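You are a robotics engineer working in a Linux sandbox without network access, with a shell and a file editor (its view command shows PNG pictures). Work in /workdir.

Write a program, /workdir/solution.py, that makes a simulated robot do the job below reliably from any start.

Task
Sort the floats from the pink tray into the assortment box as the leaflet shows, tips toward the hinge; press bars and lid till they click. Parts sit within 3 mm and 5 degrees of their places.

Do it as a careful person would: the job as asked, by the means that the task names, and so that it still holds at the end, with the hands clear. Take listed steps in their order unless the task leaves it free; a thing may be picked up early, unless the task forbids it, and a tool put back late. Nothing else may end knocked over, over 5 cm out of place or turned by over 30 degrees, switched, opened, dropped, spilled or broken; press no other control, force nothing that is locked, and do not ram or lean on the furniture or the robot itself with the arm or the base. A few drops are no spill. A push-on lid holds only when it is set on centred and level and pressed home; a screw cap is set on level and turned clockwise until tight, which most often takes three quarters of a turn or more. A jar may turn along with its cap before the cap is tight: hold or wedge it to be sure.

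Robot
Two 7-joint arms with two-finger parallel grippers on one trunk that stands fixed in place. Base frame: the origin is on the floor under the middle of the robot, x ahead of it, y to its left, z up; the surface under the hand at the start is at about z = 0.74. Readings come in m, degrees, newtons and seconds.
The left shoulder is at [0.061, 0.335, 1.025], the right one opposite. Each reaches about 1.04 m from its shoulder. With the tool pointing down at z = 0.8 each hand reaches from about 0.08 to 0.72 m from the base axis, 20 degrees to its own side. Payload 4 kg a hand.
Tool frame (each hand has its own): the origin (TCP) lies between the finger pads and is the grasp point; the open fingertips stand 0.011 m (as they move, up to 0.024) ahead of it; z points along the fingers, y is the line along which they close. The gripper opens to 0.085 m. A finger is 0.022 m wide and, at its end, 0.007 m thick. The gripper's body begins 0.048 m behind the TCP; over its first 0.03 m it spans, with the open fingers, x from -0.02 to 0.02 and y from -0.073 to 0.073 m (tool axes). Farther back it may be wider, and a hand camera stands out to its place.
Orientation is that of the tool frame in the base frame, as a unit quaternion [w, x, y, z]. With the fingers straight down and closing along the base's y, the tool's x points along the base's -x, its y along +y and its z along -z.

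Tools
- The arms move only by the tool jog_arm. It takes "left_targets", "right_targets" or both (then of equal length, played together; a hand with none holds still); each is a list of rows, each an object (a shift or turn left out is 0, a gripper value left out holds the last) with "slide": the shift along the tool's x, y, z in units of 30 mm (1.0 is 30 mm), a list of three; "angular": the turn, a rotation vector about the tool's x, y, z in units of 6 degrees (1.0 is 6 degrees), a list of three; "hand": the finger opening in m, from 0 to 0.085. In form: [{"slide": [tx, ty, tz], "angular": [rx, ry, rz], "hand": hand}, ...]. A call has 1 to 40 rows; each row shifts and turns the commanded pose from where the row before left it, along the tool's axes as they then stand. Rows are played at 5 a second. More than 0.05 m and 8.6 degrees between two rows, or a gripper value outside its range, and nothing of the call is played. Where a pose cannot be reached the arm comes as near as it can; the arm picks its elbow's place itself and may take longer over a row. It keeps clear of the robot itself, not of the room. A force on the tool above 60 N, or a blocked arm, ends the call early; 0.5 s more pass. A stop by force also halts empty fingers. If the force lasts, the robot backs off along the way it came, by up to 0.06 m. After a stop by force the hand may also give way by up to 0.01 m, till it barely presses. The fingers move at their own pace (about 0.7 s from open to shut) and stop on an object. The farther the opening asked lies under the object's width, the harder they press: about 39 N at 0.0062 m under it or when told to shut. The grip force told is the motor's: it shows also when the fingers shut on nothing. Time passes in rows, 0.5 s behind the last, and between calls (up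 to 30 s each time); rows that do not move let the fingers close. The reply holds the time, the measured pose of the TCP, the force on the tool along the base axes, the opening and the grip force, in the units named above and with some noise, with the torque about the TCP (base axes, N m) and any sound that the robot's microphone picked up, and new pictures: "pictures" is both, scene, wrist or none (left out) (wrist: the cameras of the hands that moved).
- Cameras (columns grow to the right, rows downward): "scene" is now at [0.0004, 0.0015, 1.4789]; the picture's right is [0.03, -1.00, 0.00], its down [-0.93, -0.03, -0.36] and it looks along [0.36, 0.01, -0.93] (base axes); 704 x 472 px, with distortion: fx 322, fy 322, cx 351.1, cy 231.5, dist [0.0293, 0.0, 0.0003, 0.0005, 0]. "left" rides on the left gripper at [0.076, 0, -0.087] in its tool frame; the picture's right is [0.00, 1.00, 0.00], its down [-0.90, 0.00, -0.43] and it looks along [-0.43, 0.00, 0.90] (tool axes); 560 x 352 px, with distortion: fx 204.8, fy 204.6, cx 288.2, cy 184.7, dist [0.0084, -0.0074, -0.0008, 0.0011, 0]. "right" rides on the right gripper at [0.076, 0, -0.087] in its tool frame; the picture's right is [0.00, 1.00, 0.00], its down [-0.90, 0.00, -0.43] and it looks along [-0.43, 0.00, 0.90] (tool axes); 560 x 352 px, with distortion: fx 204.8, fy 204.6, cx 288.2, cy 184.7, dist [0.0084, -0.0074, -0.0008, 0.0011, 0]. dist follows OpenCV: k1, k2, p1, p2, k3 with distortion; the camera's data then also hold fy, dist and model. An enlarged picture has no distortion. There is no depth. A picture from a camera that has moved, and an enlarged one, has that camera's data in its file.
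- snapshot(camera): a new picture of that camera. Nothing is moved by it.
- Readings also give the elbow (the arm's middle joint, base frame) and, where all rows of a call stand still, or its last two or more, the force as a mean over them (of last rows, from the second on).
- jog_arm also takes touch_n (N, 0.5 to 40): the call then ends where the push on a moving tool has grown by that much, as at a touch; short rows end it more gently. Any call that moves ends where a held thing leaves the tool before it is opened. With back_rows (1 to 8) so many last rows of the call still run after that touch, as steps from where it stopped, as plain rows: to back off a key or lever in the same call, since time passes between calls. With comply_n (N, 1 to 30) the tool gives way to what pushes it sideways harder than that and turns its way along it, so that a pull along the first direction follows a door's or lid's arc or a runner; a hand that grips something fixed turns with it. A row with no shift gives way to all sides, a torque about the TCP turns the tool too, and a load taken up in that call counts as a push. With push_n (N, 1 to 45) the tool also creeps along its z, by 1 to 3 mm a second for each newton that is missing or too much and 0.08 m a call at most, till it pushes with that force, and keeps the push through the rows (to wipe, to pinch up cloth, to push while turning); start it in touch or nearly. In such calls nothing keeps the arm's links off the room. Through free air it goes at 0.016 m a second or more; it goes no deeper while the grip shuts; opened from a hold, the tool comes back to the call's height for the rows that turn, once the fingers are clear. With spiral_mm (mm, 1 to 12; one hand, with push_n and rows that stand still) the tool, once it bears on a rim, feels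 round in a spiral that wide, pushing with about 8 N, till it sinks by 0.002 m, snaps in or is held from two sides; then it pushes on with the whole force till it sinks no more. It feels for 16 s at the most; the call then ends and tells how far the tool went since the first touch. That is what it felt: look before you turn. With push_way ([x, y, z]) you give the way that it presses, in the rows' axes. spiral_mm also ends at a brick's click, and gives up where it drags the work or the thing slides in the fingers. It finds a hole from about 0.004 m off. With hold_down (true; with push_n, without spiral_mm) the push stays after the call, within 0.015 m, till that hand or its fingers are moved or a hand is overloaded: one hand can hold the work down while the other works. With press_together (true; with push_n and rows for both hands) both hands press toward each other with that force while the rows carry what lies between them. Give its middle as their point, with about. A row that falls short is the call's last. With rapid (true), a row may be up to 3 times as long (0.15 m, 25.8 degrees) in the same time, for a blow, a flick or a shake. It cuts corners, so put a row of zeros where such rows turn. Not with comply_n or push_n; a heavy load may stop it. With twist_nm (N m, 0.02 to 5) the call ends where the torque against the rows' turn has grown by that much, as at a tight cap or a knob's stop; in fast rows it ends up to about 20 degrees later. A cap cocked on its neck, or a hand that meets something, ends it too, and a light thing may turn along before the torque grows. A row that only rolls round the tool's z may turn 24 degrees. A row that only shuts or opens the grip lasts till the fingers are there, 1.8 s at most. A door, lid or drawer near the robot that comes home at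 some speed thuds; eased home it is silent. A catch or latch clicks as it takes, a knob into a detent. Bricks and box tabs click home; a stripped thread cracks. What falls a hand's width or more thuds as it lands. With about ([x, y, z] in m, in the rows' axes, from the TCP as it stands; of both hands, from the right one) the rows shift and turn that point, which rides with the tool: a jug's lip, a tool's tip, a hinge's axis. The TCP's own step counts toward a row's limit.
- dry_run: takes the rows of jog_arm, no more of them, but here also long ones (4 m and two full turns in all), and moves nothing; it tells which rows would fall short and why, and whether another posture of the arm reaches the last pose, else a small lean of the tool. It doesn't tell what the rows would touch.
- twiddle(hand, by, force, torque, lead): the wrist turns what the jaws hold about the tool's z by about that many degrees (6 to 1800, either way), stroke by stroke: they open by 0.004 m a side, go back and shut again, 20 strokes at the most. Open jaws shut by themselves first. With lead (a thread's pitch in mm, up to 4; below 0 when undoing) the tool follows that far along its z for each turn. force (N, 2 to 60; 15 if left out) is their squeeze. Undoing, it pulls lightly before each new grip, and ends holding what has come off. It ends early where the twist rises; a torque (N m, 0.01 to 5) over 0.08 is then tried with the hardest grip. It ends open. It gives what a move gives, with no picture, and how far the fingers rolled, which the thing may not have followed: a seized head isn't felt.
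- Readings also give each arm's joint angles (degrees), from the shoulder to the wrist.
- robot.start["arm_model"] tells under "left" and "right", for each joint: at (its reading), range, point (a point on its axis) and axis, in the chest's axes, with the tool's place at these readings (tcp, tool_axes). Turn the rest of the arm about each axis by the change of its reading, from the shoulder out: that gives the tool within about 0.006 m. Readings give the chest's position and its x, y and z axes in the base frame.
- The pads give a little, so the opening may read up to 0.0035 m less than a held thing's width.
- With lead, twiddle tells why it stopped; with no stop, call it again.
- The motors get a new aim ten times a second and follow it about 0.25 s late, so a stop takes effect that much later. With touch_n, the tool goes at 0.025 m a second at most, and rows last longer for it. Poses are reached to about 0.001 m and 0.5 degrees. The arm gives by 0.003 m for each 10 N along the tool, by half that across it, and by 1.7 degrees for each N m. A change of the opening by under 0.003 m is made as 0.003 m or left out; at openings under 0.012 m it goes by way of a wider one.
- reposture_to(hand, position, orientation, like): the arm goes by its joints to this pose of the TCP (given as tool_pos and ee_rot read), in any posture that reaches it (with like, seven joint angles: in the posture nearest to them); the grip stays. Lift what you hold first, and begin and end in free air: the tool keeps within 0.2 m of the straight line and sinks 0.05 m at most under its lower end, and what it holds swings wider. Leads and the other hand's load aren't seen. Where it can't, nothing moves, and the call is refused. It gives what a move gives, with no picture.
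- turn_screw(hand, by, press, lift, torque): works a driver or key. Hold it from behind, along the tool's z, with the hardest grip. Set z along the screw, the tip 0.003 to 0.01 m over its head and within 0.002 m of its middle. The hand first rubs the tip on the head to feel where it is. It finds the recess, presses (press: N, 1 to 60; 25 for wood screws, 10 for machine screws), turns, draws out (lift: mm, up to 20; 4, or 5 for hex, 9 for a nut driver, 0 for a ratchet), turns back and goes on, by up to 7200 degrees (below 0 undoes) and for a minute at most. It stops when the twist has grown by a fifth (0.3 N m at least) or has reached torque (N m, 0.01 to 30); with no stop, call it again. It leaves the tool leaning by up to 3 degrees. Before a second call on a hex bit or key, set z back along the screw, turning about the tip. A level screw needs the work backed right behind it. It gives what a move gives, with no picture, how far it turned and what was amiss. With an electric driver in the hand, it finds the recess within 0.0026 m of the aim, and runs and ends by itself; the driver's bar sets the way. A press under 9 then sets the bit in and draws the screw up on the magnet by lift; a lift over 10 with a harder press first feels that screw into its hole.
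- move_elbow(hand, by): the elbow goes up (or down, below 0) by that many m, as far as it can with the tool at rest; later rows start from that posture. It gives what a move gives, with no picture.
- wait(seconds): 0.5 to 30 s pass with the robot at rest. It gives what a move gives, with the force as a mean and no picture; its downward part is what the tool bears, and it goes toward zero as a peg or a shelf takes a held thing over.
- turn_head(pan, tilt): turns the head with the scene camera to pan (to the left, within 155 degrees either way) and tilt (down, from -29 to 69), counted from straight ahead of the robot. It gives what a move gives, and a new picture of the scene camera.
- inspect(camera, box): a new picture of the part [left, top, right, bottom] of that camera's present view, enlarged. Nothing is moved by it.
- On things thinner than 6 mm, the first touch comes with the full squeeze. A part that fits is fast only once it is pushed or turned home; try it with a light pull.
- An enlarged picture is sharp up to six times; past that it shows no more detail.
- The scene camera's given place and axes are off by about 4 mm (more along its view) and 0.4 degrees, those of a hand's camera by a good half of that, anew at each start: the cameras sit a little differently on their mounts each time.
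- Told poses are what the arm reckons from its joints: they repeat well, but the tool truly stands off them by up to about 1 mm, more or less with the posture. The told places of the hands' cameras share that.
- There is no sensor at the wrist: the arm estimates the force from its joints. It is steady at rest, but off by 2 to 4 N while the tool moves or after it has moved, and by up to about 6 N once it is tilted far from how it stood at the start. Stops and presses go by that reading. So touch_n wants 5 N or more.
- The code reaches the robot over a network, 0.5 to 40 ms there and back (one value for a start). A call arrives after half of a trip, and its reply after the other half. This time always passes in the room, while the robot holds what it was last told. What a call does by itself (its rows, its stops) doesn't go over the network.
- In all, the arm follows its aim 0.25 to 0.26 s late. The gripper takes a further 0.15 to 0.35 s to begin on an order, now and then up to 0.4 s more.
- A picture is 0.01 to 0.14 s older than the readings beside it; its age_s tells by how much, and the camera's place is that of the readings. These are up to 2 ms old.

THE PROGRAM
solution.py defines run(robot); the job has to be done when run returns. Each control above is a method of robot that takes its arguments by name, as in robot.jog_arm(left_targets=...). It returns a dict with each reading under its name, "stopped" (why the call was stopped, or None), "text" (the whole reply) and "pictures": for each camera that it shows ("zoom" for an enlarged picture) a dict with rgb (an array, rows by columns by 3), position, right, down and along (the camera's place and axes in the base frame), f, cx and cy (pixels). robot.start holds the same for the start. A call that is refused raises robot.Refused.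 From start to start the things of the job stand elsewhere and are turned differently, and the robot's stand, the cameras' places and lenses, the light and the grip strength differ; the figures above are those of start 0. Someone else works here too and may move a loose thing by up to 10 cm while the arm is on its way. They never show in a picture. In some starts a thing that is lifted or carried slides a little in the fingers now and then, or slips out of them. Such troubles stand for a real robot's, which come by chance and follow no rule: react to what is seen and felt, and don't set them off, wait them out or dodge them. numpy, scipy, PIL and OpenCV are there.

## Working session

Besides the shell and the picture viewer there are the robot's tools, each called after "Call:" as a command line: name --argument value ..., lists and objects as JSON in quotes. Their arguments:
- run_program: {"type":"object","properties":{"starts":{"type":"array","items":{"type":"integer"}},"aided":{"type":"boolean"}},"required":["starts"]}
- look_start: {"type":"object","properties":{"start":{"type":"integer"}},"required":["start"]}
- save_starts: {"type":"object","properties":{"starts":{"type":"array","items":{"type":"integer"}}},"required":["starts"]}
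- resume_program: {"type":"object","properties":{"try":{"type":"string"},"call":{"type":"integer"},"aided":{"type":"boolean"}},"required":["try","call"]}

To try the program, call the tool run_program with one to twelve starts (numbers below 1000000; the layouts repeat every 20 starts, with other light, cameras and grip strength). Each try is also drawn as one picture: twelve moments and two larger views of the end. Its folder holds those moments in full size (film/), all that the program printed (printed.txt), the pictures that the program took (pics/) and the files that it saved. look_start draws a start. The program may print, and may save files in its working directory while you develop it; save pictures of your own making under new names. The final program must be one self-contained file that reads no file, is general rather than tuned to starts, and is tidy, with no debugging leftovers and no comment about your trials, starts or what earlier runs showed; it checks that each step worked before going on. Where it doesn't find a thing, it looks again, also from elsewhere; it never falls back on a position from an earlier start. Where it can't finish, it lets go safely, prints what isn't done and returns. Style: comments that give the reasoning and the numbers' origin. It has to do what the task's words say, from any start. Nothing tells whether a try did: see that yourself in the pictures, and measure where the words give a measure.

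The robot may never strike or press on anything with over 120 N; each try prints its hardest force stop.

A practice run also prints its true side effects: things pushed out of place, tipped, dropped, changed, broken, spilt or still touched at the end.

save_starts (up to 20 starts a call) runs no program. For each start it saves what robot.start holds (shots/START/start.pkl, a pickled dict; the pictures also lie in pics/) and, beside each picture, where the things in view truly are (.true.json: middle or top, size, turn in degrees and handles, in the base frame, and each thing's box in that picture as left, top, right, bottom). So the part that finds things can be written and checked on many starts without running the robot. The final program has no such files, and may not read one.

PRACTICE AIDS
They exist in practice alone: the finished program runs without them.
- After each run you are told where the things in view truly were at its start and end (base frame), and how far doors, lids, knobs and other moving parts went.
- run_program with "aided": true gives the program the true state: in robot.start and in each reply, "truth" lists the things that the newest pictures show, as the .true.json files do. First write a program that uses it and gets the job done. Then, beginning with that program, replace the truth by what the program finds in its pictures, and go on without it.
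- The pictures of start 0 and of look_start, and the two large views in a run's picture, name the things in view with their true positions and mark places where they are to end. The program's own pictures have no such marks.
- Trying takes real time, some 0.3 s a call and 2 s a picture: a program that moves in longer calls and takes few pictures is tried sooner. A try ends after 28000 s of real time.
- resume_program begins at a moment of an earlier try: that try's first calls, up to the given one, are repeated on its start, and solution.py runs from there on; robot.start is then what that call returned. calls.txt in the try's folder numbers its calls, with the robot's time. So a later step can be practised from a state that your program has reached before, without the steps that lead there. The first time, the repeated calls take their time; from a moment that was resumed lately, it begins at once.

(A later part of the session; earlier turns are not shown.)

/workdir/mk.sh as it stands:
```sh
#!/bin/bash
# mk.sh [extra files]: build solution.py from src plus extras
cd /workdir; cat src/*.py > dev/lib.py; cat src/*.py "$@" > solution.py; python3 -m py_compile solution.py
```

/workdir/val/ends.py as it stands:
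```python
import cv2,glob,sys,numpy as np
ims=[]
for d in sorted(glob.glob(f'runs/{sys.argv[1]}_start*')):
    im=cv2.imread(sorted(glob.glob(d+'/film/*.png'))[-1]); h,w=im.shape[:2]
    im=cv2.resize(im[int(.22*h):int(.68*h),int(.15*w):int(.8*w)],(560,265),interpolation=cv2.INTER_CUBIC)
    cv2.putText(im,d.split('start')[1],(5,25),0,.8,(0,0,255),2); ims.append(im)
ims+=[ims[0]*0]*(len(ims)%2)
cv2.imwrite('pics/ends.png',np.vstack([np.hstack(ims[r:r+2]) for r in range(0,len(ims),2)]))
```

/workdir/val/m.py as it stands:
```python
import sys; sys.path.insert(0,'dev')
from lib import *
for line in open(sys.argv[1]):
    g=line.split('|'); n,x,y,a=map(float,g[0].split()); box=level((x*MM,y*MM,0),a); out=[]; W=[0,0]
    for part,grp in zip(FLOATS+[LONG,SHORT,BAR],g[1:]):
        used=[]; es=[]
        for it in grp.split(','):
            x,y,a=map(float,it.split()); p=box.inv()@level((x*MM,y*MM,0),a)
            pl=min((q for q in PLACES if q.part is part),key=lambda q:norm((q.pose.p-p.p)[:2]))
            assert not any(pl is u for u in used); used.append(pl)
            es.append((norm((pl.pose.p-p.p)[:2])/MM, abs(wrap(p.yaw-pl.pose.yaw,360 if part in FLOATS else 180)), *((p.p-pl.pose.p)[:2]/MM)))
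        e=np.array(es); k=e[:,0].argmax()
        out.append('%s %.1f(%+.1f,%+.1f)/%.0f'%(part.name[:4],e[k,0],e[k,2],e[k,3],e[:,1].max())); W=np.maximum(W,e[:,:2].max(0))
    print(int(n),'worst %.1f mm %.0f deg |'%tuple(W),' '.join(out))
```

Call:
run_program --starts '[270,279,269,107,109,1,101]' --aided true

```text
start 270: the program ran to its end; ended at 120 s after 42 calls; force stops 0; side effects: none; picture: runs/069_start270/film.png
truly, at the start (base frame, m): assortment box middle [0.456, 0.007, 0.757], turned -5.0 degrees; big wooden float middle [0.558, 0.181, 0.751], turned -9.0 degrees; big wooden float middle [0.562, 0.291, 0.751], turned 10.0 degrees; big wooden float middle [0.385, 0.187, 0.751], turned -171.0 degrees; big pink float middle [0.559, 0.236, 0.75], turned 168.0 degrees; big pink float middle [0.564, 0.346, 0.75], turned -9.0 degrees; big pink float middle [0.388, 0.243, 0.75], turned 5.0 degrees; big lime float middle [0.478, 0.349, 0.751], turned 175.0 degrees; big lime float middle [0.39, 0.297, 0.751], turned 176.0 degrees; big lime float middle [0.391, 0.353, 0.751], turned -18.0 degrees; big orange float middle [0.474, 0.294, 0.753], turned -5.0 degrees; big orange float middle [0.47, 0.185, 0.753], turned -15.0 degrees; big orange float middle [0.472, 0.239, 0.753], turned 12.0 degrees; long divider middle [0.472, -0.195, 0.761], turned 0.0 degrees; short divider middle [0.472, -0.235, 0.761], turned 0.0 degrees; keeper bar middle [0.462, -0.49, 0.746], turned 170.0 degrees
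truly, at the end (base frame, m): assortment box middle [0.456, 0.007, 0.757], turned -5.0 degrees; big wooden float middle [0.562, 0.311, 0.751], turned -10.0 degrees; big wooden float middle [0.567, 0.421, 0.751], turned 9.0 degrees; big wooden float middle [0.391, 0.318, 0.751], turned -171.0 degrees; big pink float middle [0.564, 0.366, 0.75], turned 167.0 degrees; big pink float middle [0.57, 0.475, 0.75], turned -10.0 degrees; big pink float middle [0.393, 0.373, 0.75], turned 5.0 degrees; big lime float middle [0.484, 0.48, 0.751], turned 175.0 degrees; big lime float middle [0.396, 0.428, 0.751], turned 176.0 degrees; big lime float middle [0.396, 0.483, 0.751], turned -17.0 degrees; big orange float middle [0.479, 0.432, 0.753], turned 4.0 degrees; big orange float middle [0.476, 0.319, 0.753], turned -9.0 degrees; big orange float middle [0.476, 0.375, 0.753], turned 19.0 degrees; long divider middle [0.472, -0.195, 0.761], turned 0.0 degrees; short divider middle [0.472, -0.235, 0.761], turned 0.0 degrees; keeper bar middle [0.462, -0.49, 0.746], turned 170.0 degrees
skew [-6.4  0.9  0. ] 18 moved 130 turned 0.0 4 5 8

start 279: the program ran to its end; ended at 97 s after 32 calls; force stops 0; side effects: none; picture: runs/069_start279/film.png
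truly, at the start (base frame, m): assortment box middle [0.468, 0.03, 0.757], turned 17.0 degrees; big wooden float middle [0.573, 0.233, 0.751], turned -7.0 degrees; big wooden float middle [0.573, 0.343, 0.751], turned 13.0 degrees; big wooden float middle [0.4, 0.233, 0.751], turned -169.0 degrees; big pink float middle [0.573, 0.288, 0.75], turned 170.0 degrees; big pink float middle [0.573, 0.398, 0.75], turned -7.0 degrees; big pink float middle [0.401, 0.288, 0.75], turned 7.0 degrees; big lime float middle [0.488, 0.398, 0.751], turned 177.0 degrees; big lime float middle [0.402, 0.343, 0.751], turned 178.0 degrees; big lime float middle [0.4, 0.398, 0.751], turned -16.0 degrees; big orange float middle [0.499, 0.342, 0.753], turned -122.0 degrees; big orange float middle [0.485, 0.233, 0.753], turned -13.0 degrees; big orange float middle [0.485, 0.287, 0.753], turned 14.0 degrees; long divider middle [0.477, -0.138, 0.761], turned -3.0 degrees; short divider middle [0.475, -0.178, 0.761], turned -3.0 degrees; keeper bar middle [0.41, -0.21, 0.754], turned -6.0 degrees
truly, at the end (base frame, m): assortment box middle [0.468, 0.03, 0.757], turned 17.0 degrees; big wooden float middle [0.574, 0.351, 0.751], turned -7.0 degrees; big wooden float middle [0.575, 0.46, 0.751], turned 12.0 degrees; big wooden float middle [0.403, 0.35, 0.751], turned -169.0 degrees; big pink float middle [0.573, 0.406, 0.75], turned 170.0 degrees; big pink float middle [0.575, 0.515, 0.75], turned -8.0 degrees; big pink float middle [0.403, 0.405, 0.75], turned 8.0 degrees; big lime float middle [0.489, 0.516, 0.751], turned 178.0 degrees; big lime float middle [0.403, 0.46, 0.751], turned 179.0 degrees; big lime float middle [0.401, 0.515, 0.751], turned -15.0 degrees; big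 orange float middle [0.503, 0.457, 0.753], turned -118.0 degrees; big orange float middle [0.487, 0.353, 0.753], turned -10.0 degrees; big orange float middle [0.487, 0.407, 0.753], turned 19.0 degrees; long divider middle [0.477, -0.138, 0.761], turned -3.0 degrees; short divider middle [0.475, -0.178, 0.761], turned -3.0 degrees; keeper bar middle [0.41, -0.21, 0.754], turned -6.0 degrees
skew [4.2 4.2 0. ] 18 moved 117 turned 0.0 2 2 -3

start 269: the program ran to its end; ended at 78 s after 32 calls; force stops 0; side effects: none; picture: runs/069_start269/film.png
truly, at the start (base frame, m): assortment box middle [0.477, 0.037, 0.757], turned -87.0 degrees; big wooden float middle [0.614, 0.231, 0.751], turned -8.0 degrees; big wooden float middle [0.616, 0.341, 0.751], turned 12.0 degrees; big wooden float middle [0.441, 0.234, 0.751], turned -170.0 degrees; big pink float middle [0.614, 0.286, 0.75], turned 169.0 degrees; big pink float middle [0.617, 0.396, 0.75], turned -8.0 degrees; big pink float middle [0.443, 0.289, 0.75], turned 6.0 degrees; big lime float middle [0.531, 0.397, 0.751], turned 176.0 degrees; big lime float middle [0.444, 0.344, 0.751], turned 177.0 degrees; big lime float middle [0.444, 0.399, 0.751], turned -17.0 degrees; big orange float middle [0.528, 0.342, 0.753], turned -4.0 degrees; big orange float middle [0.526, 0.233, 0.753], turned -14.0 degrees; big orange float middle [0.527, 0.287, 0.753], turned 13.0 degrees; long divider middle [0.521, -0.14, 0.761], turned 0.0 degrees; short divider middle [0.521, -0.18, 0.761], turned 0.0 degrees; keeper bar middle [0.493, -0.371, 0.746], turned 108.0 degrees
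truly, at the end (base frame, m): assortment box middle [0.477, 0.037, 0.757], turned -87.0 degrees; big wooden float middle [0.616, 0.254, 0.751], turned -8.0 degrees; big wooden float middle [0.617, 0.364, 0.751], turned 12.0 degrees; big wooden float middle [0.443, 0.256, 0.751], turned -170.0 degrees; big pink float middle [0.616, 0.309, 0.75], turned 170.0 degrees; big pink float middle [0.618, 0.419, 0.75], turned -8.0 degrees; big pink float middle [0.445, 0.311, 0.75], turned 6.0 degrees; big lime float middle [0.532, 0.42, 0.751], turned 177.0 degrees; big lime float middle [0.445, 0.366, 0.751], turned 177.0 degrees; big lime float middle [0.445, 0.421, 0.751], turned -16.0 degrees; big orange float middle [0.529, 0.366, 0.753], turned -3.0 degrees; big orange float middle [0.528, 0.256, 0.753], turned -13.0 degrees; big orange float middle [0.528, 0.311, 0.753], turned 15.0 degrees; long divider middle [0.521, -0.14, 0.761], turned 0.0 degrees; short divider middle [0.521, -0.18, 0.761], turned 0.0 degrees; keeper bar middle [0.493, -0.371, 0.746], turned 108.0 degrees
skew [-1.5 -1.5  0. ] 9 moved 23 turned 0.1 0 1 0

start 107: the program ran to its end; ended at 63 s after 25 calls; force stops 0; side effects: none; picture: runs/069_start107/film.png
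truly, at the start (base frame, m): assortment box middle [0.502, 0.029, 0.757], turned -84.0 degrees; big wooden float middle [0.623, 0.233, 0.751], turned -7.0 degrees; big wooden float middle [0.623, 0.343, 0.751], turned 13.0 degrees; big wooden float middle [0.45, 0.233, 0.751], turned -169.0 degrees; big pink float middle [0.623, 0.288, 0.75], turned 170.0 degrees; big pink float middle [0.623, 0.398, 0.75], turned -7.0 degrees; big pink float middle [0.451, 0.288, 0.75], turned 7.0 degrees; big lime float middle [0.538, 0.398, 0.751], turned 177.0 degrees; big lime float middle [0.452, 0.343, 0.751], turned 178.0 degrees; big lime float middle [0.45, 0.398, 0.751], turned -16.0 degrees; big orange float middle [0.535, 0.343, 0.753], turned -3.0 degrees; big orange float middle [0.535, 0.233, 0.753], turned -13.0 degrees; big orange float middle [0.535, 0.287, 0.753], turned 14.0 degrees; long divider middle [0.522, -0.145, 0.761], turned 0.0 degrees; short divider middle [0.522, -0.185, 0.761], turned 0.0 degrees; keeper bar middle [0.671, -0.33, 0.746], turned 94.0 degrees
truly, at the end (base frame, m): assortment box middle [0.502, 0.029, 0.757], turned -84.0 degrees; big wooden float middle [0.623, 0.233, 0.751], turned -7.0 degrees; big wooden float middle [0.623, 0.343, 0.751], turned 13.0 degrees; big wooden float middle [0.45, 0.233, 0.751], turned -169.0 degrees; big pink float middle [0.623, 0.288, 0.75], turned 170.0 degrees; big pink float middle [0.623, 0.398, 0.75], turned -7.0 degrees; big pink float middle [0.451, 0.288, 0.75], turned 7.0 degrees; big lime float middle [0.538, 0.398, 0.751], turned 177.0 degrees; big lime float middle [0.452, 0.343, 0.751], turned 178.0 degrees; big lime float middle [0.45, 0.398, 0.751], turned -16.0 degrees;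 big orange float middle [0.535, 0.343, 0.753], turned -3.0 degrees; big orange float middle [0.535, 0.233, 0.753], turned -13.0 degrees; big orange float middle [0.535, 0.287, 0.753], turned 14.0 degrees; long divider middle [0.522, -0.145, 0.761], turned 0.0 degrees; short divider middle [0.522, -0.185, 0.761], turned 0.0 degrees; keeper bar middle [0.671, -0.33, 0.746], turned 94.0 degrees
skew [ 3.  -2.1  0. ] 9 moved -0 turned 0.0 -0 -0 0

start 109: the program ran to its end; ended at 75 s after 30 calls; force stops 0; side effects: none; picture: runs/069_start109/film.png
truly, at the start (base frame, m): assortment box middle [0.477, 0.037, 0.757], turned -87.0 degrees; big wooden float middle [0.614, 0.231, 0.751], turned -8.0 degrees; big wooden float middle [0.616, 0.341, 0.751], turned 12.0 degrees; big wooden float middle [0.441, 0.234, 0.751], turned -170.0 degrees; big pink float middle [0.614, 0.286, 0.75], turned 169.0 degrees; big pink float middle [0.617, 0.396, 0.75], turned -8.0 degrees; big pink float middle [0.443, 0.289, 0.75], turned 6.0 degrees; big lime float middle [0.531, 0.398, 0.751], turned 176.0 degrees; big lime float middle [0.444, 0.344, 0.751], turned 177.0 degrees; big lime float middle [0.444, 0.399, 0.751], turned -17.0 degrees; big orange float middle [0.528, 0.343, 0.753], turned -4.0 degrees; big orange float middle [0.526, 0.233, 0.753], turned -14.0 degrees; big orange float middle [0.527, 0.287, 0.753], turned 13.0 degrees; long divider middle [0.521, -0.14, 0.761], turned 0.0 degrees; short divider middle [0.521, -0.18, 0.761], turned 0.0 degrees; keeper bar middle [0.493, -0.371, 0.746], turned 108.0 degrees
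truly, at the end (base frame, m): assortment box middle [0.477, 0.037, 0.757], turned -87.0 degrees; big wooden float middle [0.614, 0.255, 0.751], turned -8.0 degrees; big wooden float middle [0.616, 0.365, 0.751], turned 11.0 degrees; big wooden float middle [0.441, 0.258, 0.751], turned -170.0 degrees; big pink float middle [0.614, 0.31, 0.75], turned 169.0 degrees; big pink float middle [0.617, 0.42, 0.75], turned -8.0 degrees; big pink float middle [0.443, 0.313, 0.75], turned 6.0 degrees; big lime float middle [0.531, 0.421, 0.751], turned 176.0 degrees; big lime float middle [0.444, 0.368, 0.751], turned 177.0 degrees; big lime float middle [0.444, 0.423, 0.751], turned -17.0 degrees; big orange float middle [0.528, 0.368, 0.753], turned -3.0 degrees; big orange float middle [0.526, 0.258, 0.753], turned -13.0 degrees; big orange float middle [0.527, 0.312, 0.753], turned 15.0 degrees; long divider middle [0.521, -0.14, 0.761], turned 0.0 degrees; short divider middle [0.521, -0.18, 0.761], turned 0.0 degrees; keeper bar middle [0.493, -0.371, 0.746], turned 108.0 degrees
skew [6.4 0.8 0. ] 18 moved 24 turned -0.1 1 1 1

start 1: the program ran to its end; ended at 77 s after 31 calls; force stops 0; side effects: none; picture: runs/069_start1/film.png
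truly, at the start (base frame, m): assortment box middle [0.488, 0.04, 0.757], turned -82.0 degrees; big wooden float middle [0.623, 0.232, 0.751], turned -7.0 degrees; big wooden float middle [0.623, 0.343, 0.751], turned 13.0 degrees; big wooden float middle [0.451, 0.232, 0.751], turned -169.0 degrees; big pink float middle [0.623, 0.288, 0.75], turned 170.0 degrees; big pink float middle [0.623, 0.397, 0.75], turned -7.0 degrees; big pink float middle [0.451, 0.288, 0.75], turned 7.0 degrees; big lime float middle [0.538, 0.397, 0.751], turned 177.0 degrees; big lime float middle [0.452, 0.342, 0.751], turned 178.0 degrees; big lime float middle [0.45, 0.398, 0.751], turned -16.0 degrees; big orange float middle [0.535, 0.343, 0.753], turned -3.0 degrees; big orange float middle [0.535, 0.233, 0.753], turned -13.0 degrees; big orange float middle [0.535, 0.287, 0.753], turned 14.0 degrees; long divider middle [0.518, -0.147, 0.761], turned 1.0 degrees; short divider middle [0.519, -0.187, 0.761], turned 1.0 degrees; keeper bar middle [0.454, -0.248, 0.754], turned 1.0 degrees
truly, at the end (base frame, m): assortment box middle [0.488, 0.04, 0.757], turned -82.0 degrees; big wooden float middle [0.624, 0.266, 0.751], turned -7.0 degrees; big wooden float middle [0.624, 0.376, 0.751], turned 12.0 degrees; big wooden float middle [0.451, 0.265, 0.751], turned -169.0 degrees; big pink float middle [0.623, 0.321, 0.75], turned 170.0 degrees; big pink float middle [0.624, 0.43, 0.75], turned -7.0 degrees; big pink float middle [0.452, 0.321, 0.75], turned 7.0 degrees; big lime float middle [0.538, 0.43, 0.751], turned 177.0 degrees; big lime float middle [0.452, 0.375, 0.751], turned 178.0 degrees; big lime float middle [0.45, 0.43, 0.751], turned -16.0 degrees; big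 orange float middle [0.535, 0.377, 0.753], turned -1.0 degrees; big orange float middle [0.536, 0.266, 0.753], turned -12.0 degrees; big orange float middle [0.536, 0.321, 0.753], turned 16.0 degrees; long divider middle [0.518, -0.147, 0.761], turned 1.0 degrees; short divider middle [0.519, -0.187, 0.761], turned 1.0 degrees; keeper bar middle [0.454, -0.248, 0.754], turned 1.0 degrees
skew [4.2 0.7 0. ] 9 moved 33 turned 0.0 0 1 2

start 101: the program ran to its end; ended at 80 s after 32 calls; force stops 0; side effects: none; picture: runs/069_start101/film.png
truly, at the start (base frame, m): assortment box middle [0.488, 0.04, 0.757], turned -82.0 degrees; big wooden float middle [0.623, 0.232, 0.751], turned -7.0 degrees; big wooden float middle [0.623, 0.343, 0.751], turned 13.0 degrees; big wooden float middle [0.451, 0.232, 0.751], turned -169.0 degrees; big pink float middle [0.623, 0.288, 0.75], turned 170.0 degrees; big pink float middle [0.623, 0.397, 0.75], turned -7.0 degrees; big pink float middle [0.451, 0.288, 0.75], turned 7.0 degrees; big lime float middle [0.538, 0.397, 0.751], turned 177.0 degrees; big lime float middle [0.452, 0.342, 0.751], turned 178.0 degrees; big lime float middle [0.45, 0.398, 0.751], turned -16.0 degrees; big orange float middle [0.535, 0.343, 0.753], turned -3.0 degrees; big orange float middle [0.535, 0.233, 0.753], turned -13.0 degrees; big orange float middle [0.535, 0.287, 0.753], turned 14.0 degrees; long divider middle [0.518, -0.147, 0.761], turned 1.0 degrees; short divider middle [0.519, -0.187, 0.761], turned 1.0 degrees; keeper bar middle [0.454, -0.248, 0.754], turned 1.0 degrees
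truly, at the end (base frame, m): assortment box middle [0.488, 0.04, 0.757], turned -82.0 degrees; big wooden float middle [0.623, 0.263, 0.751], turned -7.0 degrees; big wooden float middle [0.624, 0.374, 0.751], turned 12.0 degrees; big wooden float middle [0.451, 0.263, 0.751], turned -169.0 degrees; big pink float middle [0.623, 0.319, 0.75], turned 170.0 degrees; big pink float middle [0.624, 0.428, 0.75], turned -7.0 degrees; big pink float middle [0.452, 0.319, 0.75], turned 7.0 degrees; big lime float middle [0.538, 0.428, 0.751], turned 177.0 degrees; big lime float middle [0.452, 0.373, 0.751], turned 178.0 degrees; big lime float middle [0.45, 0.428, 0.751], turned -16.0 degrees; big orange float middle [0.535, 0.375, 0.753], turned -1.0 degrees; big orange float middle [0.535, 0.265, 0.753], turned -12.0 degrees; big orange float middle [0.536, 0.319, 0.753], turned 16.0 degrees; long divider middle [0.518, -0.147, 0.761], turned 1.0 degrees; short divider middle [0.519, -0.187, 0.761], turned 1.0 degrees; keeper bar middle [0.454, -0.248, 0.754], turned 1.0 degrees
skew [-5.2 18.2  0. ] 9 moved 31 turned 0.0 1 0 1
```

```bash
cd /workdir; ./mk.sh; awk 'length>120' solution.py | wc -l; python3 -m pyflakes solution.py 2>&1 | head; grep -n -i "truth\|open(\|pickle\|imwrite\|debug\|\bstart [0-9]\|trial" solution.py; wc -l solution.py; cp solution.py old/solution_candidate_070.py; rm -rf old/src_070; cp -r src old/src_070; md5sum solution.py; head -3 val/062.txt
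```

```text
0
python3.13: No module named pyflakes
251:        def misses(trial):
252:            moved = nudged(guess, trial * spread)
584:            trials = np.r_[[mean], random.multivariate_normal(mean, scatter, 70)]
585:            poses = [nudged(guess, trial * spread) for trial in trials]
587:            elite = trials[np.argsort(scores - 0.004 * (trials ** 2).sum(1))[-12:]]
1911 solution.py
451d348a36605ccf9c2f6a9dda41c11a  solution.py
260 382 92 -88 | 421 121 4, 417 182 2, 419 151 3 | 421 67 3, 422 36 3, 424 3 3 | 336 148 3, 337 117 2, 335 180 3 | 342 64 2, 343 2 2, 342 32 2 | 383 91 92 | 384 92 2 | 355 149 92
261 495 44 -83 | 527 107 6, 521 139 7, 529 76 7 | 535 22 7, 539 -8 7, 544 -41 7 | 443 96 9, 448 65 7, 439 128 8 | 457 12 5, 463 -49 9, 460 -19 7 | 495 44 -83 | 496 44 7 | 549 110 -83
262 479 115 9 | 446 149 100, 383 140 100, 415 145 99 | 499 157 99, 530 161 99, 562 166 98 | 458 68 99, 427 64 98, 396 57 99 | 511 78 98, 542 82 101, 573 88 97 | 479 116 -171 | 479 116 99 | 411 167 9
```

Call:
run_program --starts '[280,281,282,283,284,285,286,287,288,289]'

```text
start 280: the program ran to its end; ended at 1074 s after 610 calls; force stops 0; side effects: none; picture: runs/070_start280/film.png
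truly, at the start (base frame, m): assortment box middle [0.377, 0.094, 0.757], turned -88.0 degrees; big wooden float middle [0.523, 0.282, 0.751], turned -7.0 degrees; big wooden float middle [0.523, 0.393, 0.751], turned 13.0 degrees; big wooden float middle [0.351, 0.282, 0.751], turned -169.0 degrees; big pink float middle [0.523, 0.338, 0.75], turned 170.0 degrees; big pink float middle [0.523, 0.447, 0.75], turned -7.0 degrees; big pink float middle [0.351, 0.338, 0.75], turned 7.0 degrees; big lime float middle [0.438, 0.447, 0.751], turned 177.0 degrees; big lime float middle [0.352, 0.392, 0.751], turned 178.0 degrees; big lime float middle [0.35, 0.448, 0.751], turned -16.0 degrees; big orange float middle [0.435, 0.393, 0.753], turned -3.0 degrees; big orange float middle [0.435, 0.283, 0.753], turned -13.0 degrees; big orange float middle [0.435, 0.337, 0.753], turned 14.0 degrees; long divider middle [0.422, -0.095, 0.761], turned 0.0 degrees; short divider middle [0.422, -0.135, 0.761], turned 0.0 degrees; keeper bar middle [0.4, -0.334, 0.746], turned -176.0 degrees
truly, at the end (base frame, m): assortment box middle [0.383, 0.095, 0.757], turned -88.0 degrees; big wooden float middle [0.42, 0.154, 0.75], turned 2.0 degrees; big wooden float middle [0.419, 0.185, 0.75], turned 3.0 degrees; big wooden float middle [0.421, 0.123, 0.75], turned 2.0 degrees; big pink float middle [0.422, 0.069, 0.749], turned 2.0 degrees; big pink float middle [0.423, 0.038, 0.749], turned 2.0 degrees; big pink float middle [0.425, 0.007, 0.749], turned 1.0 degrees; big lime float middle [0.338, 0.151, 0.75], turned 2.0 degrees; big lime float middle [0.339, 0.119, 0.75], turned 3.0 degrees; big lime float middle [0.336, 0.183, 0.75], turned 3.0 degrees; big orange float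 middle [0.344, 0.067, 0.752], turned 3.0 degrees; big orange float middle [0.343, 0.002, 0.752], turned -1.0 degrees; big orange float middle [0.344, 0.035, 0.752], turned 1.0 degrees; long divider middle [0.384, 0.095, 0.756], turned 92.0 degrees; short divider middle [0.384, 0.095, 0.756], turned 2.0 degrees; keeper bar middle [0.447, 0.039, 0.763], turned -88.0 degrees
Trying again: the keeper bar is no longer where it was.
The box is filled and shut.

start 281: the program ran to its end; ended at 1078 s after 624 calls; force stops 0; side effects: none; picture: runs/070_start281/film.png
truly, at the start (base frame, m): assortment box middle [0.488, 0.04, 0.757], turned -82.0 degrees; big wooden float middle [0.623, 0.233, 0.751], turned -7.0 degrees; big wooden float middle [0.623, 0.343, 0.751], turned 13.0 degrees; big wooden float middle [0.45, 0.233, 0.751], turned -169.0 degrees; big pink float middle [0.623, 0.288, 0.75], turned 170.0 degrees; big pink float middle [0.623, 0.398, 0.75], turned -7.0 degrees; big pink float middle [0.451, 0.288, 0.75], turned 7.0 degrees; big lime float middle [0.538, 0.398, 0.751], turned 177.0 degrees; big lime float middle [0.452, 0.343, 0.751], turned 178.0 degrees; big lime float middle [0.45, 0.398, 0.751], turned -16.0 degrees; big orange float middle [0.535, 0.343, 0.753], turned -3.0 degrees; big orange float middle [0.535, 0.233, 0.753], turned -13.0 degrees; big orange float middle [0.535, 0.287, 0.753], turned 14.0 degrees; long divider middle [0.518, -0.147, 0.761], turned 1.0 degrees; short divider middle [0.519, -0.187, 0.761], turned 1.0 degrees; keeper bar middle [0.454, -0.247, 0.754], turned 1.0 degrees
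truly, at the end (base frame, m): assortment box middle [0.494, 0.04, 0.757], turned -82.0 degrees; big wooden float middle [0.524, 0.102, 0.75], turned 7.0 degrees; big wooden float middle [0.519, 0.134, 0.75], turned 7.0 degrees; big wooden float middle [0.529, 0.073, 0.75], turned 7.0 degrees; big pink float middle [0.536, 0.018, 0.749], turned 8.0 degrees; big pink float middle [0.541, -0.013, 0.749], turned 9.0 degrees; big pink float middle [0.544, -0.044, 0.749], turned 9.0 degrees; big lime float middle [0.442, 0.091, 0.75], turned 8.0 degrees; big lime float middle [0.447, 0.06, 0.75], turned 9.0 degrees; big lime float middle [0.437, 0.123, 0.75], turned 9.0 degrees; big orange float middle [0.455, 0.007, 0.752], turned 8.0 degrees; big orange float middle [0.46, -0.024, 0.752], turned 7.0 degrees; big orange float middle [0.465, -0.054, 0.752], turned 9.0 degrees; long divider middle [0.494, 0.04, 0.756], turned 98.0 degrees; short divider middle [0.495, 0.04, 0.756], turned 8.0 degrees; keeper bar middle [0.564, -0.01, 0.763], turned 98.0 degrees
Trying again: the keeper bar does not go down into its place.
The box is filled and shut.

start 282: the program ran to its end; ended at 1066 s after 598 calls; force stops 0; side effects: none; picture: runs/070_start282/film.png
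truly, at the start (base frame, m): assortment box middle [0.472, 0.11, 0.757], turned 9.0 degrees; big wooden float middle [0.573, 0.283, 0.751], turned -7.0 degrees; big wooden float middle [0.573, 0.393, 0.751], turned 13.0 degrees; big wooden float middle [0.4, 0.283, 0.751], turned -169.0 degrees; big pink float middle [0.573, 0.338, 0.75], turned 170.0 degrees; big pink float middle [0.573, 0.448, 0.75], turned -7.0 degrees; big pink float middle [0.401, 0.338, 0.75], turned 7.0 degrees; big lime float middle [0.487, 0.448, 0.751], turned 177.0 degrees; big lime float middle [0.402, 0.393, 0.751], turned 178.0 degrees; big lime float middle [0.4, 0.448, 0.751], turned -16.0 degrees; big orange float middle [0.485, 0.393, 0.753], turned -3.0 degrees; big orange float middle [0.485, 0.283, 0.753], turned -13.0 degrees; big orange float middle [0.485, 0.337, 0.753], turned 14.0 degrees; long divider middle [0.472, -0.095, 0.761], turned 0.0 degrees; short divider middle [0.472, -0.135, 0.761], turned 0.0 degrees; keeper bar middle [0.418, -0.394, 0.746], turned 83.0 degrees
truly, at the end (base frame, m): assortment box middle [0.472, 0.118, 0.757], turned 9.0 degrees; big wooden float middle [0.408, 0.146, 0.75], turned 99.0 degrees; big wooden float middle [0.378, 0.141, 0.75], turned 100.0 degrees; big wooden float middle [0.439, 0.152, 0.75], turned 101.0 degrees; big pink float middle [0.492, 0.158, 0.749], turned 98.0 degrees; big pink float middle [0.525, 0.164, 0.75], turned 98.0 degrees; big pink float middle [0.554, 0.168, 0.749], turned 99.0 degrees; big lime float middle [0.39, 0.06, 0.75], turned 100.0 degrees; big lime float middle [0.453, 0.069, 0.75], turned 99.0 degrees; big lime float middle [0.422, 0.065, 0.75], turned 99.0 degrees; big orange float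 middle [0.505, 0.079, 0.752], turned 99.0 degrees; big orange float middle [0.536, 0.084, 0.752], turned 100.0 degrees; big orange float middle [0.566, 0.09, 0.752], turned 100.0 degrees; long divider middle [0.472, 0.118, 0.756], turned 9.0 degrees; short divider middle [0.472, 0.119, 0.756], turned 99.0 degrees; keeper bar middle [0.404, 0.17, 0.763], turned 9.0 degrees
The box is filled and shut.

start 283: the program ran to its end; ended at 1034 s after 588 calls; force stops 0; side effects: none; picture: runs/070_start283/film.png
truly, at the start (base frame, m): assortment box middle [0.392, 0.093, 0.757], turned -86.0 degrees; big wooden float middle [0.523, 0.283, 0.751], turned -7.0 degrees; big wooden float middle [0.523, 0.393, 0.751], turned 13.0 degrees; big wooden float middle [0.35, 0.283, 0.751], turned -169.0 degrees; big pink float middle [0.523, 0.338, 0.75], turned 170.0 degrees; big pink float middle [0.523, 0.448, 0.75], turned -7.0 degrees; big pink float middle [0.351, 0.338, 0.75], turned 7.0 degrees; big lime float middle [0.437, 0.448, 0.751], turned 177.0 degrees; big lime float middle [0.352, 0.393, 0.751], turned 178.0 degrees; big lime float middle [0.35, 0.448, 0.751], turned -16.0 degrees; big orange float middle [0.435, 0.393, 0.753], turned -3.0 degrees; big orange float middle [0.435, 0.283, 0.753], turned -13.0 degrees; big orange float middle [0.435, 0.337, 0.753], turned 14.0 degrees; long divider middle [0.422, -0.095, 0.761], turned 0.0 degrees; short divider middle [0.422, -0.135, 0.761], turned 0.0 degrees; keeper bar middle [0.357, -0.195, 0.754], turned 0.0 degrees
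truly, at the end (base frame, m): assortment box middle [0.395, 0.098, 0.757], turned -86.0 degrees; big wooden float middle [0.432, 0.127, 0.75], turned 3.0 degrees; big wooden float middle [0.427, 0.191, 0.75], turned 4.0 degrees; big wooden float middle [0.43, 0.159, 0.75], turned 3.0 degrees; big pink float middle [0.436, 0.073, 0.749], turned 3.0 degrees; big pink float middle [0.438, 0.042, 0.749], turned 4.0 degrees; big pink float middle [0.44, 0.011, 0.749], turned 4.0 degrees; big lime float middle [0.347, 0.153, 0.75], turned 5.0 degrees; big lime float middle [0.348, 0.122, 0.75], turned 5.0 degrees; big lime float middle [0.346, 0.184, 0.75], turned 5.0 degrees; big orange float middle [0.354, 0.069, 0.752], turned 3.0 degrees; big orange float middle [0.358, 0.007, 0.752], turned 4.0 degrees; big orange float middle [0.355, 0.038, 0.752], turned 4.0 degrees; long divider middle [0.396, 0.099, 0.756], turned -86.0 degrees; short divider middle [0.396, 0.098, 0.756], turned 4.0 degrees; keeper bar middle [0.453, 0.161, 0.763], turned -86.0 degrees
The box is filled and shut.

start 284: the program ran to its end; ended at 1041 s after 611 calls; force stops 0; side effects: none; picture: runs/070_start284/film.png
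truly, at the start (base frame, m): assortment box middle [0.483, 0.02, 0.757], turned -94.0 degrees; big wooden float middle [0.623, 0.233, 0.751], turned -7.0 degrees; big wooden float middle [0.623, 0.343, 0.751], turned 13.0 degrees; big wooden float middle [0.45, 0.233, 0.751], turned -169.0 degrees; big pink float middle [0.623, 0.288, 0.75], turned 170.0 degrees; big pink float middle [0.623, 0.398, 0.75], turned -7.0 degrees; big pink float middle [0.451, 0.288, 0.75], turned 7.0 degrees; big lime float middle [0.538, 0.398, 0.751], turned 177.0 degrees; big lime float middle [0.452, 0.343, 0.751], turned 178.0 degrees; big lime float middle [0.45, 0.398, 0.751], turned -16.0 degrees; big orange float middle [0.545, 0.341, 0.753], turned -26.0 degrees; big orange float middle [0.535, 0.233, 0.753], turned -13.0 degrees; big orange float middle [0.535, 0.287, 0.753], turned 14.0 degrees; long divider middle [0.522, -0.145, 0.761], turned 0.0 degrees; short divider middle [0.522, -0.185, 0.761], turned 0.0 degrees; keeper bar middle [0.424, -0.3, 0.754], turned -94.0 degrees
truly, at the end (base frame, m): assortment box middle [0.494, 0.022, 0.757], turned -94.0 degrees; big wooden float middle [0.538, 0.077, 0.75], turned -5.0 degrees; big wooden float middle [0.54, 0.109, 0.75], turned -5.0 degrees; big wooden float middle [0.536, 0.046, 0.75], turned -4.0 degrees; big pink float middle [0.53, -0.007, 0.749], turned -5.0 degrees; big pink float middle [0.528, -0.039, 0.749], turned -5.0 degrees; big pink float middle [0.525, -0.071, 0.749], turned -5.0 degrees; big lime float middle [0.455, 0.085, 0.75], turned -5.0 degrees; big lime float middle [0.453, 0.052, 0.75], turned -5.0 degrees; big lime float middle [0.458, 0.116, 0.75], turned -5.0 degrees; big orange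 float middle [0.446, -0.064, 0.752], turned -6.0 degrees; big orange float middle [0.45, -0.001, 0.752], turned -7.0 degrees; big orange float middle [0.447, -0.032, 0.752], turned -6.0 degrees; long divider middle [0.495, 0.022, 0.756], turned 86.0 degrees; short divider middle [0.496, 0.022, 0.756], turned -4.0 degrees; keeper bar middle [0.552, -0.041, 0.763], turned -94.0 degrees
Trying again: the keeper bar has slipped from the fingers.
The box is filled and shut.

start 285: the program ran to its end; ended at 1058 s after 613 calls; force stops 0; side effects: none; picture: runs/070_start285/film.png
truly, at the start (base frame, m): assortment box middle [0.433, 0.043, 0.757], turned -91.0 degrees; big wooden float middle [0.572, 0.233, 0.751], turned -5.0 degrees; big wooden float middle [0.569, 0.343, 0.751], turned 14.0 degrees; big wooden float middle [0.399, 0.229, 0.751], turned -168.0 degrees; big pink float middle [0.57, 0.288, 0.75], turned 172.0 degrees; big pink float middle [0.568, 0.398, 0.75], turned -5.0 degrees; big pink float middle [0.399, 0.284, 0.75], turned 8.0 degrees; big lime float middle [0.482, 0.396, 0.751], turned 179.0 degrees; big lime float middle [0.398, 0.339, 0.751], turned 179.0 degrees; big lime float middle [0.395, 0.394, 0.751], turned -14.0 degrees; big orange float middle [0.481, 0.341, 0.753], turned -2.0 degrees; big orange float middle [0.484, 0.231, 0.753], turned -11.0 degrees; big orange float middle [0.483, 0.285, 0.753], turned 16.0 degrees; long divider middle [0.472, -0.145, 0.761], turned 0.0 degrees; short divider middle [0.472, -0.185, 0.761], turned 0.0 degrees; keeper bar middle [0.528, -0.422, 0.746], turned -1.0 degrees
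truly, at the end (base frame, m): assortment box middle [0.44, 0.049, 0.757], turned -90.0 degrees; big wooden float middle [0.48, 0.076, 0.75], turned -1.0 degrees; big wooden float middle [0.48, 0.139, 0.75], turned -1.0 degrees; big wooden float middle [0.48, 0.107, 0.75], turned -1.0 degrees; big pink float middle [0.478, 0.022, 0.749], turned 0.0 degrees; big pink float middle [0.478, -0.01, 0.749], turned 0.0 degrees; big pink float middle [0.477, -0.042, 0.749], turned 0.0 degrees; big lime float middle [0.398, 0.107, 0.75], turned -1.0 degrees; big lime float middle [0.397, 0.076, 0.75], turned 0.0 degrees; big lime float middle [0.397, 0.139, 0.75], turned 0.0 degrees; big orange float middle [0.398, 0.022, 0.752], turned -1.0 degrees; big orange float middle [0.398, -0.01, 0.752], turned -2.0 degrees; big orange float middle [0.397, -0.041, 0.752], turned 0.0 degrees; long divider middle [0.441, 0.048, 0.756], turned -90.0 degrees; short divider middle [0.441, 0.048, 0.756], turned 0.0 degrees; keeper bar middle [0.415, -0.01, 0.763], turned 90.0 degrees
Trying again: the keeper bar is no longer where it was.
The box is filled and shut.

start 286: the program ran to its end; ended at 1160 s after 664 calls; force stops 0; side effects: none; picture: runs/070_start286/film.png
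truly, at the start (base frame, m): assortment box middle [0.439, 0.011, 0.757], turned -7.0 degrees; big wooden float middle [0.517, 0.226, 0.751], turned -12.0 degrees; big wooden float middle [0.527, 0.336, 0.751], turned 7.0 degrees; big wooden float middle [0.344, 0.243, 0.751], turned -175.0 degrees; big pink float middle [0.521, 0.281, 0.75], turned 165.0 degrees; big pink float middle [0.532, 0.39, 0.75], turned -12.0 degrees; big pink float middle [0.351, 0.298, 0.75], turned 1.0 degrees; big lime float middle [0.447, 0.399, 0.751], turned 172.0 degrees; big lime float middle [0.356, 0.352, 0.751], turned 172.0 degrees; big lime float middle [0.36, 0.407, 0.751], turned -21.0 degrees; big orange float middle [0.439, 0.344, 0.753], turned -9.0 degrees; big orange float middle [0.429, 0.235, 0.753], turned -19.0 degrees; big orange float middle [0.452, 0.282, 0.753], turned -48.0 degrees; long divider middle [0.422, -0.145, 0.761], turned 0.0 degrees; short divider middle [0.422, -0.185, 0.761], turned 0.0 degrees; keeper bar middle [0.519, -0.433, 0.746], turned -32.0 degrees
truly, at the end (base frame, m): assortment box middle [0.441, 0.013, 0.757], turned -8.0 degrees; big wooden float middle [0.389, 0.058, 0.75], turned 84.0 degrees; big wooden float middle [0.357, 0.064, 0.75], turned 82.0 degrees; big wooden float middle [0.419, 0.056, 0.75], turned 82.0 degrees; big pink float middle [0.473, 0.048, 0.749], turned 83.0 degrees; big pink float middle [0.504, 0.042, 0.749], turned 83.0 degrees; big pink float middle [0.535, 0.038, 0.749], turned 83.0 degrees; big lime float middle [0.377, -0.022, 0.75], turned 82.0 degrees; big lime float middle [0.408, -0.028, 0.75], turned 84.0 degrees; big lime float middle [0.346, -0.019, 0.75], turned 83.0 degrees; big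 orange float middle [0.494, -0.036, 0.752], turned 83.0 degrees; big orange float middle [0.523, -0.042, 0.752], turned 83.0 degrees; big orange float middle [0.462, -0.032, 0.752], turned 84.0 degrees; long divider middle [0.441, 0.013, 0.756], turned -8.0 degrees; short divider middle [0.441, 0.013, 0.756], turned 82.0 degrees; keeper bar middle [0.38, -0.004, 0.763], turned 172.0 degrees
The box is filled and shut.

start 287: the program ran to its end; ended at 1041 s after 607 calls; force stops 0; side effects: none; picture: runs/070_start287/film.png
truly, at the start (base frame, m): assortment box middle [0.502, 0.029, 0.757], turned -84.0 degrees; big wooden float middle [0.623, 0.233, 0.751], turned -7.0 degrees; big wooden float middle [0.623, 0.343, 0.751], turned 13.0 degrees; big wooden float middle [0.45, 0.233, 0.751], turned -169.0 degrees; big pink float middle [0.623, 0.288, 0.75], turned 170.0 degrees; big pink float middle [0.623, 0.398, 0.75], turned -7.0 degrees; big pink float middle [0.451, 0.288, 0.75], turned 7.0 degrees; big lime float middle [0.538, 0.398, 0.751], turned 177.0 degrees; big lime float middle [0.452, 0.343, 0.751], turned 178.0 degrees; big lime float middle [0.45, 0.398, 0.751], turned -16.0 degrees; big orange float middle [0.535, 0.343, 0.753], turned -3.0 degrees; big orange float middle [0.535, 0.233, 0.753], turned -13.0 degrees; big orange float middle [0.535, 0.287, 0.753], turned 14.0 degrees; long divider middle [0.522, -0.145, 0.761], turned 0.0 degrees; short divider middle [0.522, -0.185, 0.761], turned 0.0 degrees; keeper bar middle [0.671, -0.33, 0.746], turned 94.0 degrees
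truly, at the end (base frame, m): assortment box middle [0.508, 0.028, 0.757], turned -84.0 degrees; big wooden float middle [0.544, 0.058, 0.75], turned 7.0 degrees; big wooden float middle [0.537, 0.121, 0.75], turned 5.0 degrees; big wooden float middle [0.541, 0.089, 0.75], turned 6.0 degrees; big pink float middle [0.548, 0.005, 0.749], turned 6.0 degrees; big pink float middle [0.551, -0.028, 0.75], turned 6.0 degrees; big pink float middle [0.554, -0.058, 0.749], turned 5.0 degrees; big lime float middle [0.461, 0.049, 0.75], turned 7.0 degrees; big lime float middle [0.455, 0.113, 0.75], turned 6.0 degrees; big lime float middle [0.459, 0.08, 0.75], turned 5.0 degrees; big orange float middle [0.471, -0.035, 0.752], turned 7.0 degrees; big orange float middle [0.468, -0.003, 0.752], turned 7.0 degrees; big orange float middle [0.475, -0.067, 0.752], turned 4.0 degrees; long divider middle [0.508, 0.028, 0.756], turned 96.0 degrees; short divider middle [0.509, 0.028, 0.756], turned 6.0 degrees; keeper bar middle [0.489, -0.033, 0.763], turned 96.0 degrees
The box is filled and shut.

start 288: the program ran to its end; ended at 1060 s after 612 calls; force stops 0; side effects: none; picture: runs/070_start288/film.png
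truly, at the start (base frame, m): assortment box middle [0.419, -0.03, 0.757], turned -91.0 degrees; big wooden float middle [0.563, 0.177, 0.751], turned -10.0 degrees; big wooden float middle [0.569, 0.287, 0.751], turned 9.0 degrees; big wooden float middle [0.39, 0.187, 0.751], turned -173.0 degrees; big pink float middle [0.565, 0.232, 0.75], turned 167.0 degrees; big pink float middle [0.572, 0.342, 0.75], turned -10.0 degrees; big pink float middle [0.394, 0.242, 0.75], turned 4.0 degrees; big lime float middle [0.487, 0.347, 0.751], turned 174.0 degrees; big lime float middle [0.398, 0.297, 0.751], turned 174.0 degrees; big lime float middle [0.4, 0.352, 0.751], turned -19.0 degrees; big orange float middle [0.481, 0.292, 0.753], turned -6.0 degrees; big orange float middle [0.475, 0.182, 0.753], turned -16.0 degrees; big orange float middle [0.481, 0.246, 0.753], turned -136.0 degrees; long divider middle [0.472, -0.195, 0.761], turned 0.0 degrees; short divider middle [0.472, -0.235, 0.761], turned 0.0 degrees; keeper bar middle [0.348, -0.262, 0.754], turned -84.0 degrees
truly, at the end (base frame, m): assortment box middle [0.424, -0.031, 0.757], turned -91.0 degrees; big wooden float middle [0.465, 0.026, 0.75], turned 1.0 degrees; big wooden float middle [0.465, 0.058, 0.75], turned 0.0 degrees; big wooden float middle [0.465, -0.005, 0.75], turned -1.0 degrees; big pink float middle [0.461, -0.058, 0.749], turned -1.0 degrees; big pink float middle [0.46, -0.09, 0.749], turned -2.0 degrees; big pink float middle [0.46, -0.122, 0.749], turned -1.0 degrees; big lime float middle [0.382, 0.029, 0.75], turned -2.0 degrees; big lime float middle [0.38, -0.004, 0.75], turned -2.0 degrees; big lime float middle [0.383, 0.06, 0.75], turned -1.0 degrees; big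 orange float middle [0.383, -0.057, 0.752], turned 1.0 degrees; big orange float middle [0.38, -0.088, 0.752], turned -1.0 degrees; big orange float middle [0.38, -0.12, 0.752], turned -1.0 degrees; long divider middle [0.424, -0.03, 0.756], turned 89.0 degrees; short divider middle [0.425, -0.031, 0.756], turned -1.0 degrees; keeper bar middle [0.4, 0.028, 0.763], turned 89.0 degrees
Trying again: the keeper bar has slipped from the fingers.
The box is filled and shut.

start 289: the program ran to its end; ended at 1054 s after 629 calls; force stops 0; side effects: none; picture: runs/070_start289/film.png
truly, at the start (base frame, m): assortment box middle [0.477, 0.037, 0.757], turned -87.0 degrees; big wooden float middle [0.614, 0.231, 0.751], turned -8.0 degrees; big wooden float middle [0.616, 0.341, 0.751], turned 12.0 degrees; big wooden float middle [0.441, 0.234, 0.751], turned -170.0 degrees; big pink float middle [0.614, 0.286, 0.75], turned 169.0 degrees; big pink float middle [0.617, 0.396, 0.75], turned -8.0 degrees; big pink float middle [0.443, 0.289, 0.75], turned 6.0 degrees; big lime float middle [0.531, 0.398, 0.751], turned 176.0 degrees; big lime float middle [0.444, 0.344, 0.751], turned 177.0 degrees; big lime float middle [0.444, 0.399, 0.751], turned -17.0 degrees; big orange float middle [0.528, 0.343, 0.753], turned -4.0 degrees; big orange float middle [0.526, 0.233, 0.753], turned -14.0 degrees; big orange float middle [0.527, 0.287, 0.753], turned 13.0 degrees; long divider middle [0.521, -0.14, 0.761], turned 0.0 degrees; short divider middle [0.521, -0.18, 0.761], turned 0.0 degrees; keeper bar middle [0.493, -0.371, 0.746], turned 108.0 degrees
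truly, at the end (base frame, m): assortment box middle [0.484, 0.037, 0.757], turned -87.0 degrees; big wooden float middle [0.523, 0.065, 0.75], turned 3.0 degrees; big wooden float middle [0.518, 0.128, 0.75], turned 3.0 degrees; big wooden float middle [0.52, 0.096, 0.75], turned 5.0 degrees; big pink float middle [0.523, 0.012, 0.749], turned 3.0 degrees; big pink float middle [0.524, -0.019, 0.749], turned 3.0 degrees; big pink float middle [0.525, -0.051, 0.749], turned 3.0 degrees; big lime float middle [0.438, 0.092, 0.75], turned 4.0 degrees; big lime float middle [0.439, 0.061, 0.75], turned 3.0 degrees; big lime float middle [0.436, 0.125, 0.75], turned 4.0 degrees; big orange float middle [0.442, 0.008, 0.752], turned 4.0 degrees; big orange float middle [0.444, -0.023, 0.752], turned 5.0 degrees; big orange float middle [0.446, -0.054, 0.752], turned 3.0 degrees; long divider middle [0.484, 0.037, 0.756], turned 93.0 degrees; short divider middle [0.485, 0.037, 0.756], turned 3.0 degrees; keeper bar middle [0.549, -0.019, 0.763], turned 93.0 degrees
The box is filled and shut.
```

```bash
cd /workdir; cat > val/070.txt <<'E'
280 383 95 -88 | 420 154 2, 419 185 3, 421 123 2 | 422 69 2, 423 38 2, 425 7 1 | 338 151 2, 339 119 3, 336 183 3 | 344 67 3, 343 2 -1, 344 35 1 | 384 95 92 | 384 95 2 | 447 39 -88
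281 494 40 -82 | 524 102 7, 519 134 7, 529 73 7 | 536 18 8, 541 -13 9, 544 -44 9 | 442 91 8, 447 60 9, 437 123 9 | 455 7 8, 460 -24 7, 465 -54 9 | 494 40 98 | 495 40 8 | 564 -10 98
282 472 118 9 | 408 146 99, 378 141 100, 439 152 101 | 492 158 98, 525 164 98, 554 168 99 | 390 60 100, 453 69 99, 422 65 99 | 505 79 99, 536 84 100, 566 90 100 | 472 118 9 | 472 119 99 | 404 170 9
283 395 98 -86 | 432 127 3, 427 191 4, 430 159 3 | 436 73 3, 438 42 4, 440 11 4 | 347 153 5, 348 122 5, 346 184 5 | 354 69 3, 358 7 4, 355 38 4 | 396 99 -86 | 396 98 4 | 453 161 -86
284 494 22 -94 | 538 77 -5, 540 109 -5, 536 46 -4 | 530 -7 -5, 528 -39 -5, 525 -71 -5 | 455 85 -5, 453 52 -5, 458 116 -5 | 446 -64 -6, 450 -1 -7, 447 -32 -6 | 495 22 86 | 496 22 -4 | 552 -41 -94
285 440 49 -90 | 480 76 -1, 480 139 -1, 480 107 -1 | 478 22 0, 478 -10 0, 477 -42 0 | 398 107 -1, 397 76 0, 397 139 0 | 398 22 -1, 398 -10 -2, 397 -41 0 | 441 48 -90 | 441 48 0 | 415 -10 90
286 441 13 -8 | 389 58 84, 357 64 82, 419 56 82 | 473 48 83, 504 42 83, 535 38 83 | 377 -22 82, 408 -28 84, 346 -19 83 | 494 -36 83, 523 -42 83, 462 -32 84 | 441 13 -8 | 441 13 82 | 380 -4 172
287 508 28 -84 | 544 58 7, 537 121 5, 541 89 6 | 548 5 6, 551 -28 6, 554 -58 5 | 461 49 7, 455 113 6, 459 80 5 | 471 -35 7, 468 -3 7, 475 -67 4 | 508 28 96 | 509 28 6 | 489 -33 96
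288 424 -31 -91 | 465 26 1, 465 58 0, 465 -5 -1 | 461 -58 -1, 460 -90 -2, 460 -122 -1 | 382 29 -2, 380 -4 -2, 383 60 -1 | 383 -57 1, 380 -88 -1, 380 -120 -1 | 424 -30 89 | 425 -31 -1 | 400 28 89
289 484 37 -87 | 523 65 3, 518 128 3, 520 96 5 | 523 12 3, 524 -19 3, 525 -51 3 | 438 92 4, 439 61 3, 436 125 4 | 442 8 4, 444 -23 5, 446 -54 3 | 484 37 93 | 485 37 3 | 549 -19 93
E
python3 val/m.py val/070.txt; python3 val/ends.py 070
```

```text
280 worst 3.1 mm 3 deg | wood 1.4(+1.1,+0.9)/1 pink 1.2(-0.3,+1.1)/1 lime 1.4(+1.2,+0.7)/1 oran 3.1(-0.1,+3.1)/3 long 1.0(+0.0,+1.0)/0 shor 1.0(+0.0,+1.0)/0 keep 1.0(-0.1,+1.0)/0
281 worst 1.7 mm 1 deg | wood 1.5(-1.1,+1.0)/1 pink 1.6(+0.8,+1.4)/1 lime 1.1(-0.4,-1.1)/1 oran 1.4(-0.7,+1.2)/1 long 0.0(+0.0,+0.0)/0 shor 1.0(+0.1,+1.0)/0 keep 1.7(+1.0,+1.3)/0
282 worst 1.6 mm 2 deg | wood 0.9(+0.5,-0.8)/2 pink 1.6(-0.7,-1.4)/1 lime 1.6(+0.3,-1.6)/1 oran 1.4(-1.3,+0.7)/1 long 0.0(+0.0,+0.0)/0 shor 1.0(+0.2,+1.0)/0 keep 1.2(-0.8,+0.9)/0
283 worst 1.7 mm 1 deg | wood 1.0(-0.2,+1.0)/1 pink 1.7(+1.0,+1.4)/1 lime 1.5(-0.5,-1.4)/1 oran 1.6(-1.2,-1.1)/1 long 1.4(-0.9,+1.1)/0 shor 1.0(+0.1,+1.0)/0 keep 1.3(-0.6,+1.2)/0
284 worst 2.0 mm 3 deg | wood 2.0(-0.1,+2.0)/1 pink 0.9(+0.9,-0.4)/1 lime 2.0(-1.5,+1.3)/1 oran 1.3(-0.6,+1.1)/3 long 1.0(-0.1,+1.0)/0 shor 2.0(-0.1,+2.0)/0 keep 1.3(+0.6,+1.2)/0
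285 worst 1.8 mm 2 deg | wood 1.8(-0.3,+1.8)/1 pink 1.5(+1.3,-0.8)/0 lime 1.8(+0.3,+1.8)/1 oran 1.3(+0.7,+1.0)/2 long 1.4(+1.0,+1.0)/0 shor 1.4(+1.0,+1.0)/0 keep 0.9(+0.7,+0.5)/0
286 worst 2.1 mm 2 deg | wood 1.7(-1.0,+1.3)/2 pink 1.3(+0.1,+1.3)/1 lime 1.4(-0.2,-1.4)/2 oran 2.1(+1.1,+1.9)/2 long 0.0(+0.0,+0.0)/0 shor 0.0(+0.0,+0.0)/0 keep 0.2(+0.2,+0.1)/0
287 worst 2.1 mm 2 deg | wood 1.4(+1.0,+1.0)/1 pink 2.1(+1.9,-0.9)/1 lime 1.5(+1.4,+0.5)/1 oran 1.3(+1.3,+0.3)/2 long 0.0(+0.0,+0.0)/0 shor 1.0(+0.1,+1.0)/0 keep 0.5(+0.4,+0.2)/0
288 worst 2.5 mm 2 deg | wood 2.3(+0.0,+2.3)/2 pink 0.8(+0.1,-0.8)/1 lime 1.3(-0.5,+1.2)/1 oran 2.5(-0.0,+2.5)/2 long 1.0(-1.0,-0.0)/0 shor 1.0(-0.0,+1.0)/0 keep 0.5(-0.3,+0.4)/0
289 worst 2.4 mm 2 deg | wood 2.4(+0.8,+2.2)/2 pink 1.5(+0.3,-1.5)/0 lime 1.2(+0.9,+0.8)/1 oran 0.9(-0.9,+0.3)/2 long 0.0(+0.0,+0.0)/0 shor 1.0(+0.1,+1.0)/0 keep 1.4(+1.1,+0.9)/0
```

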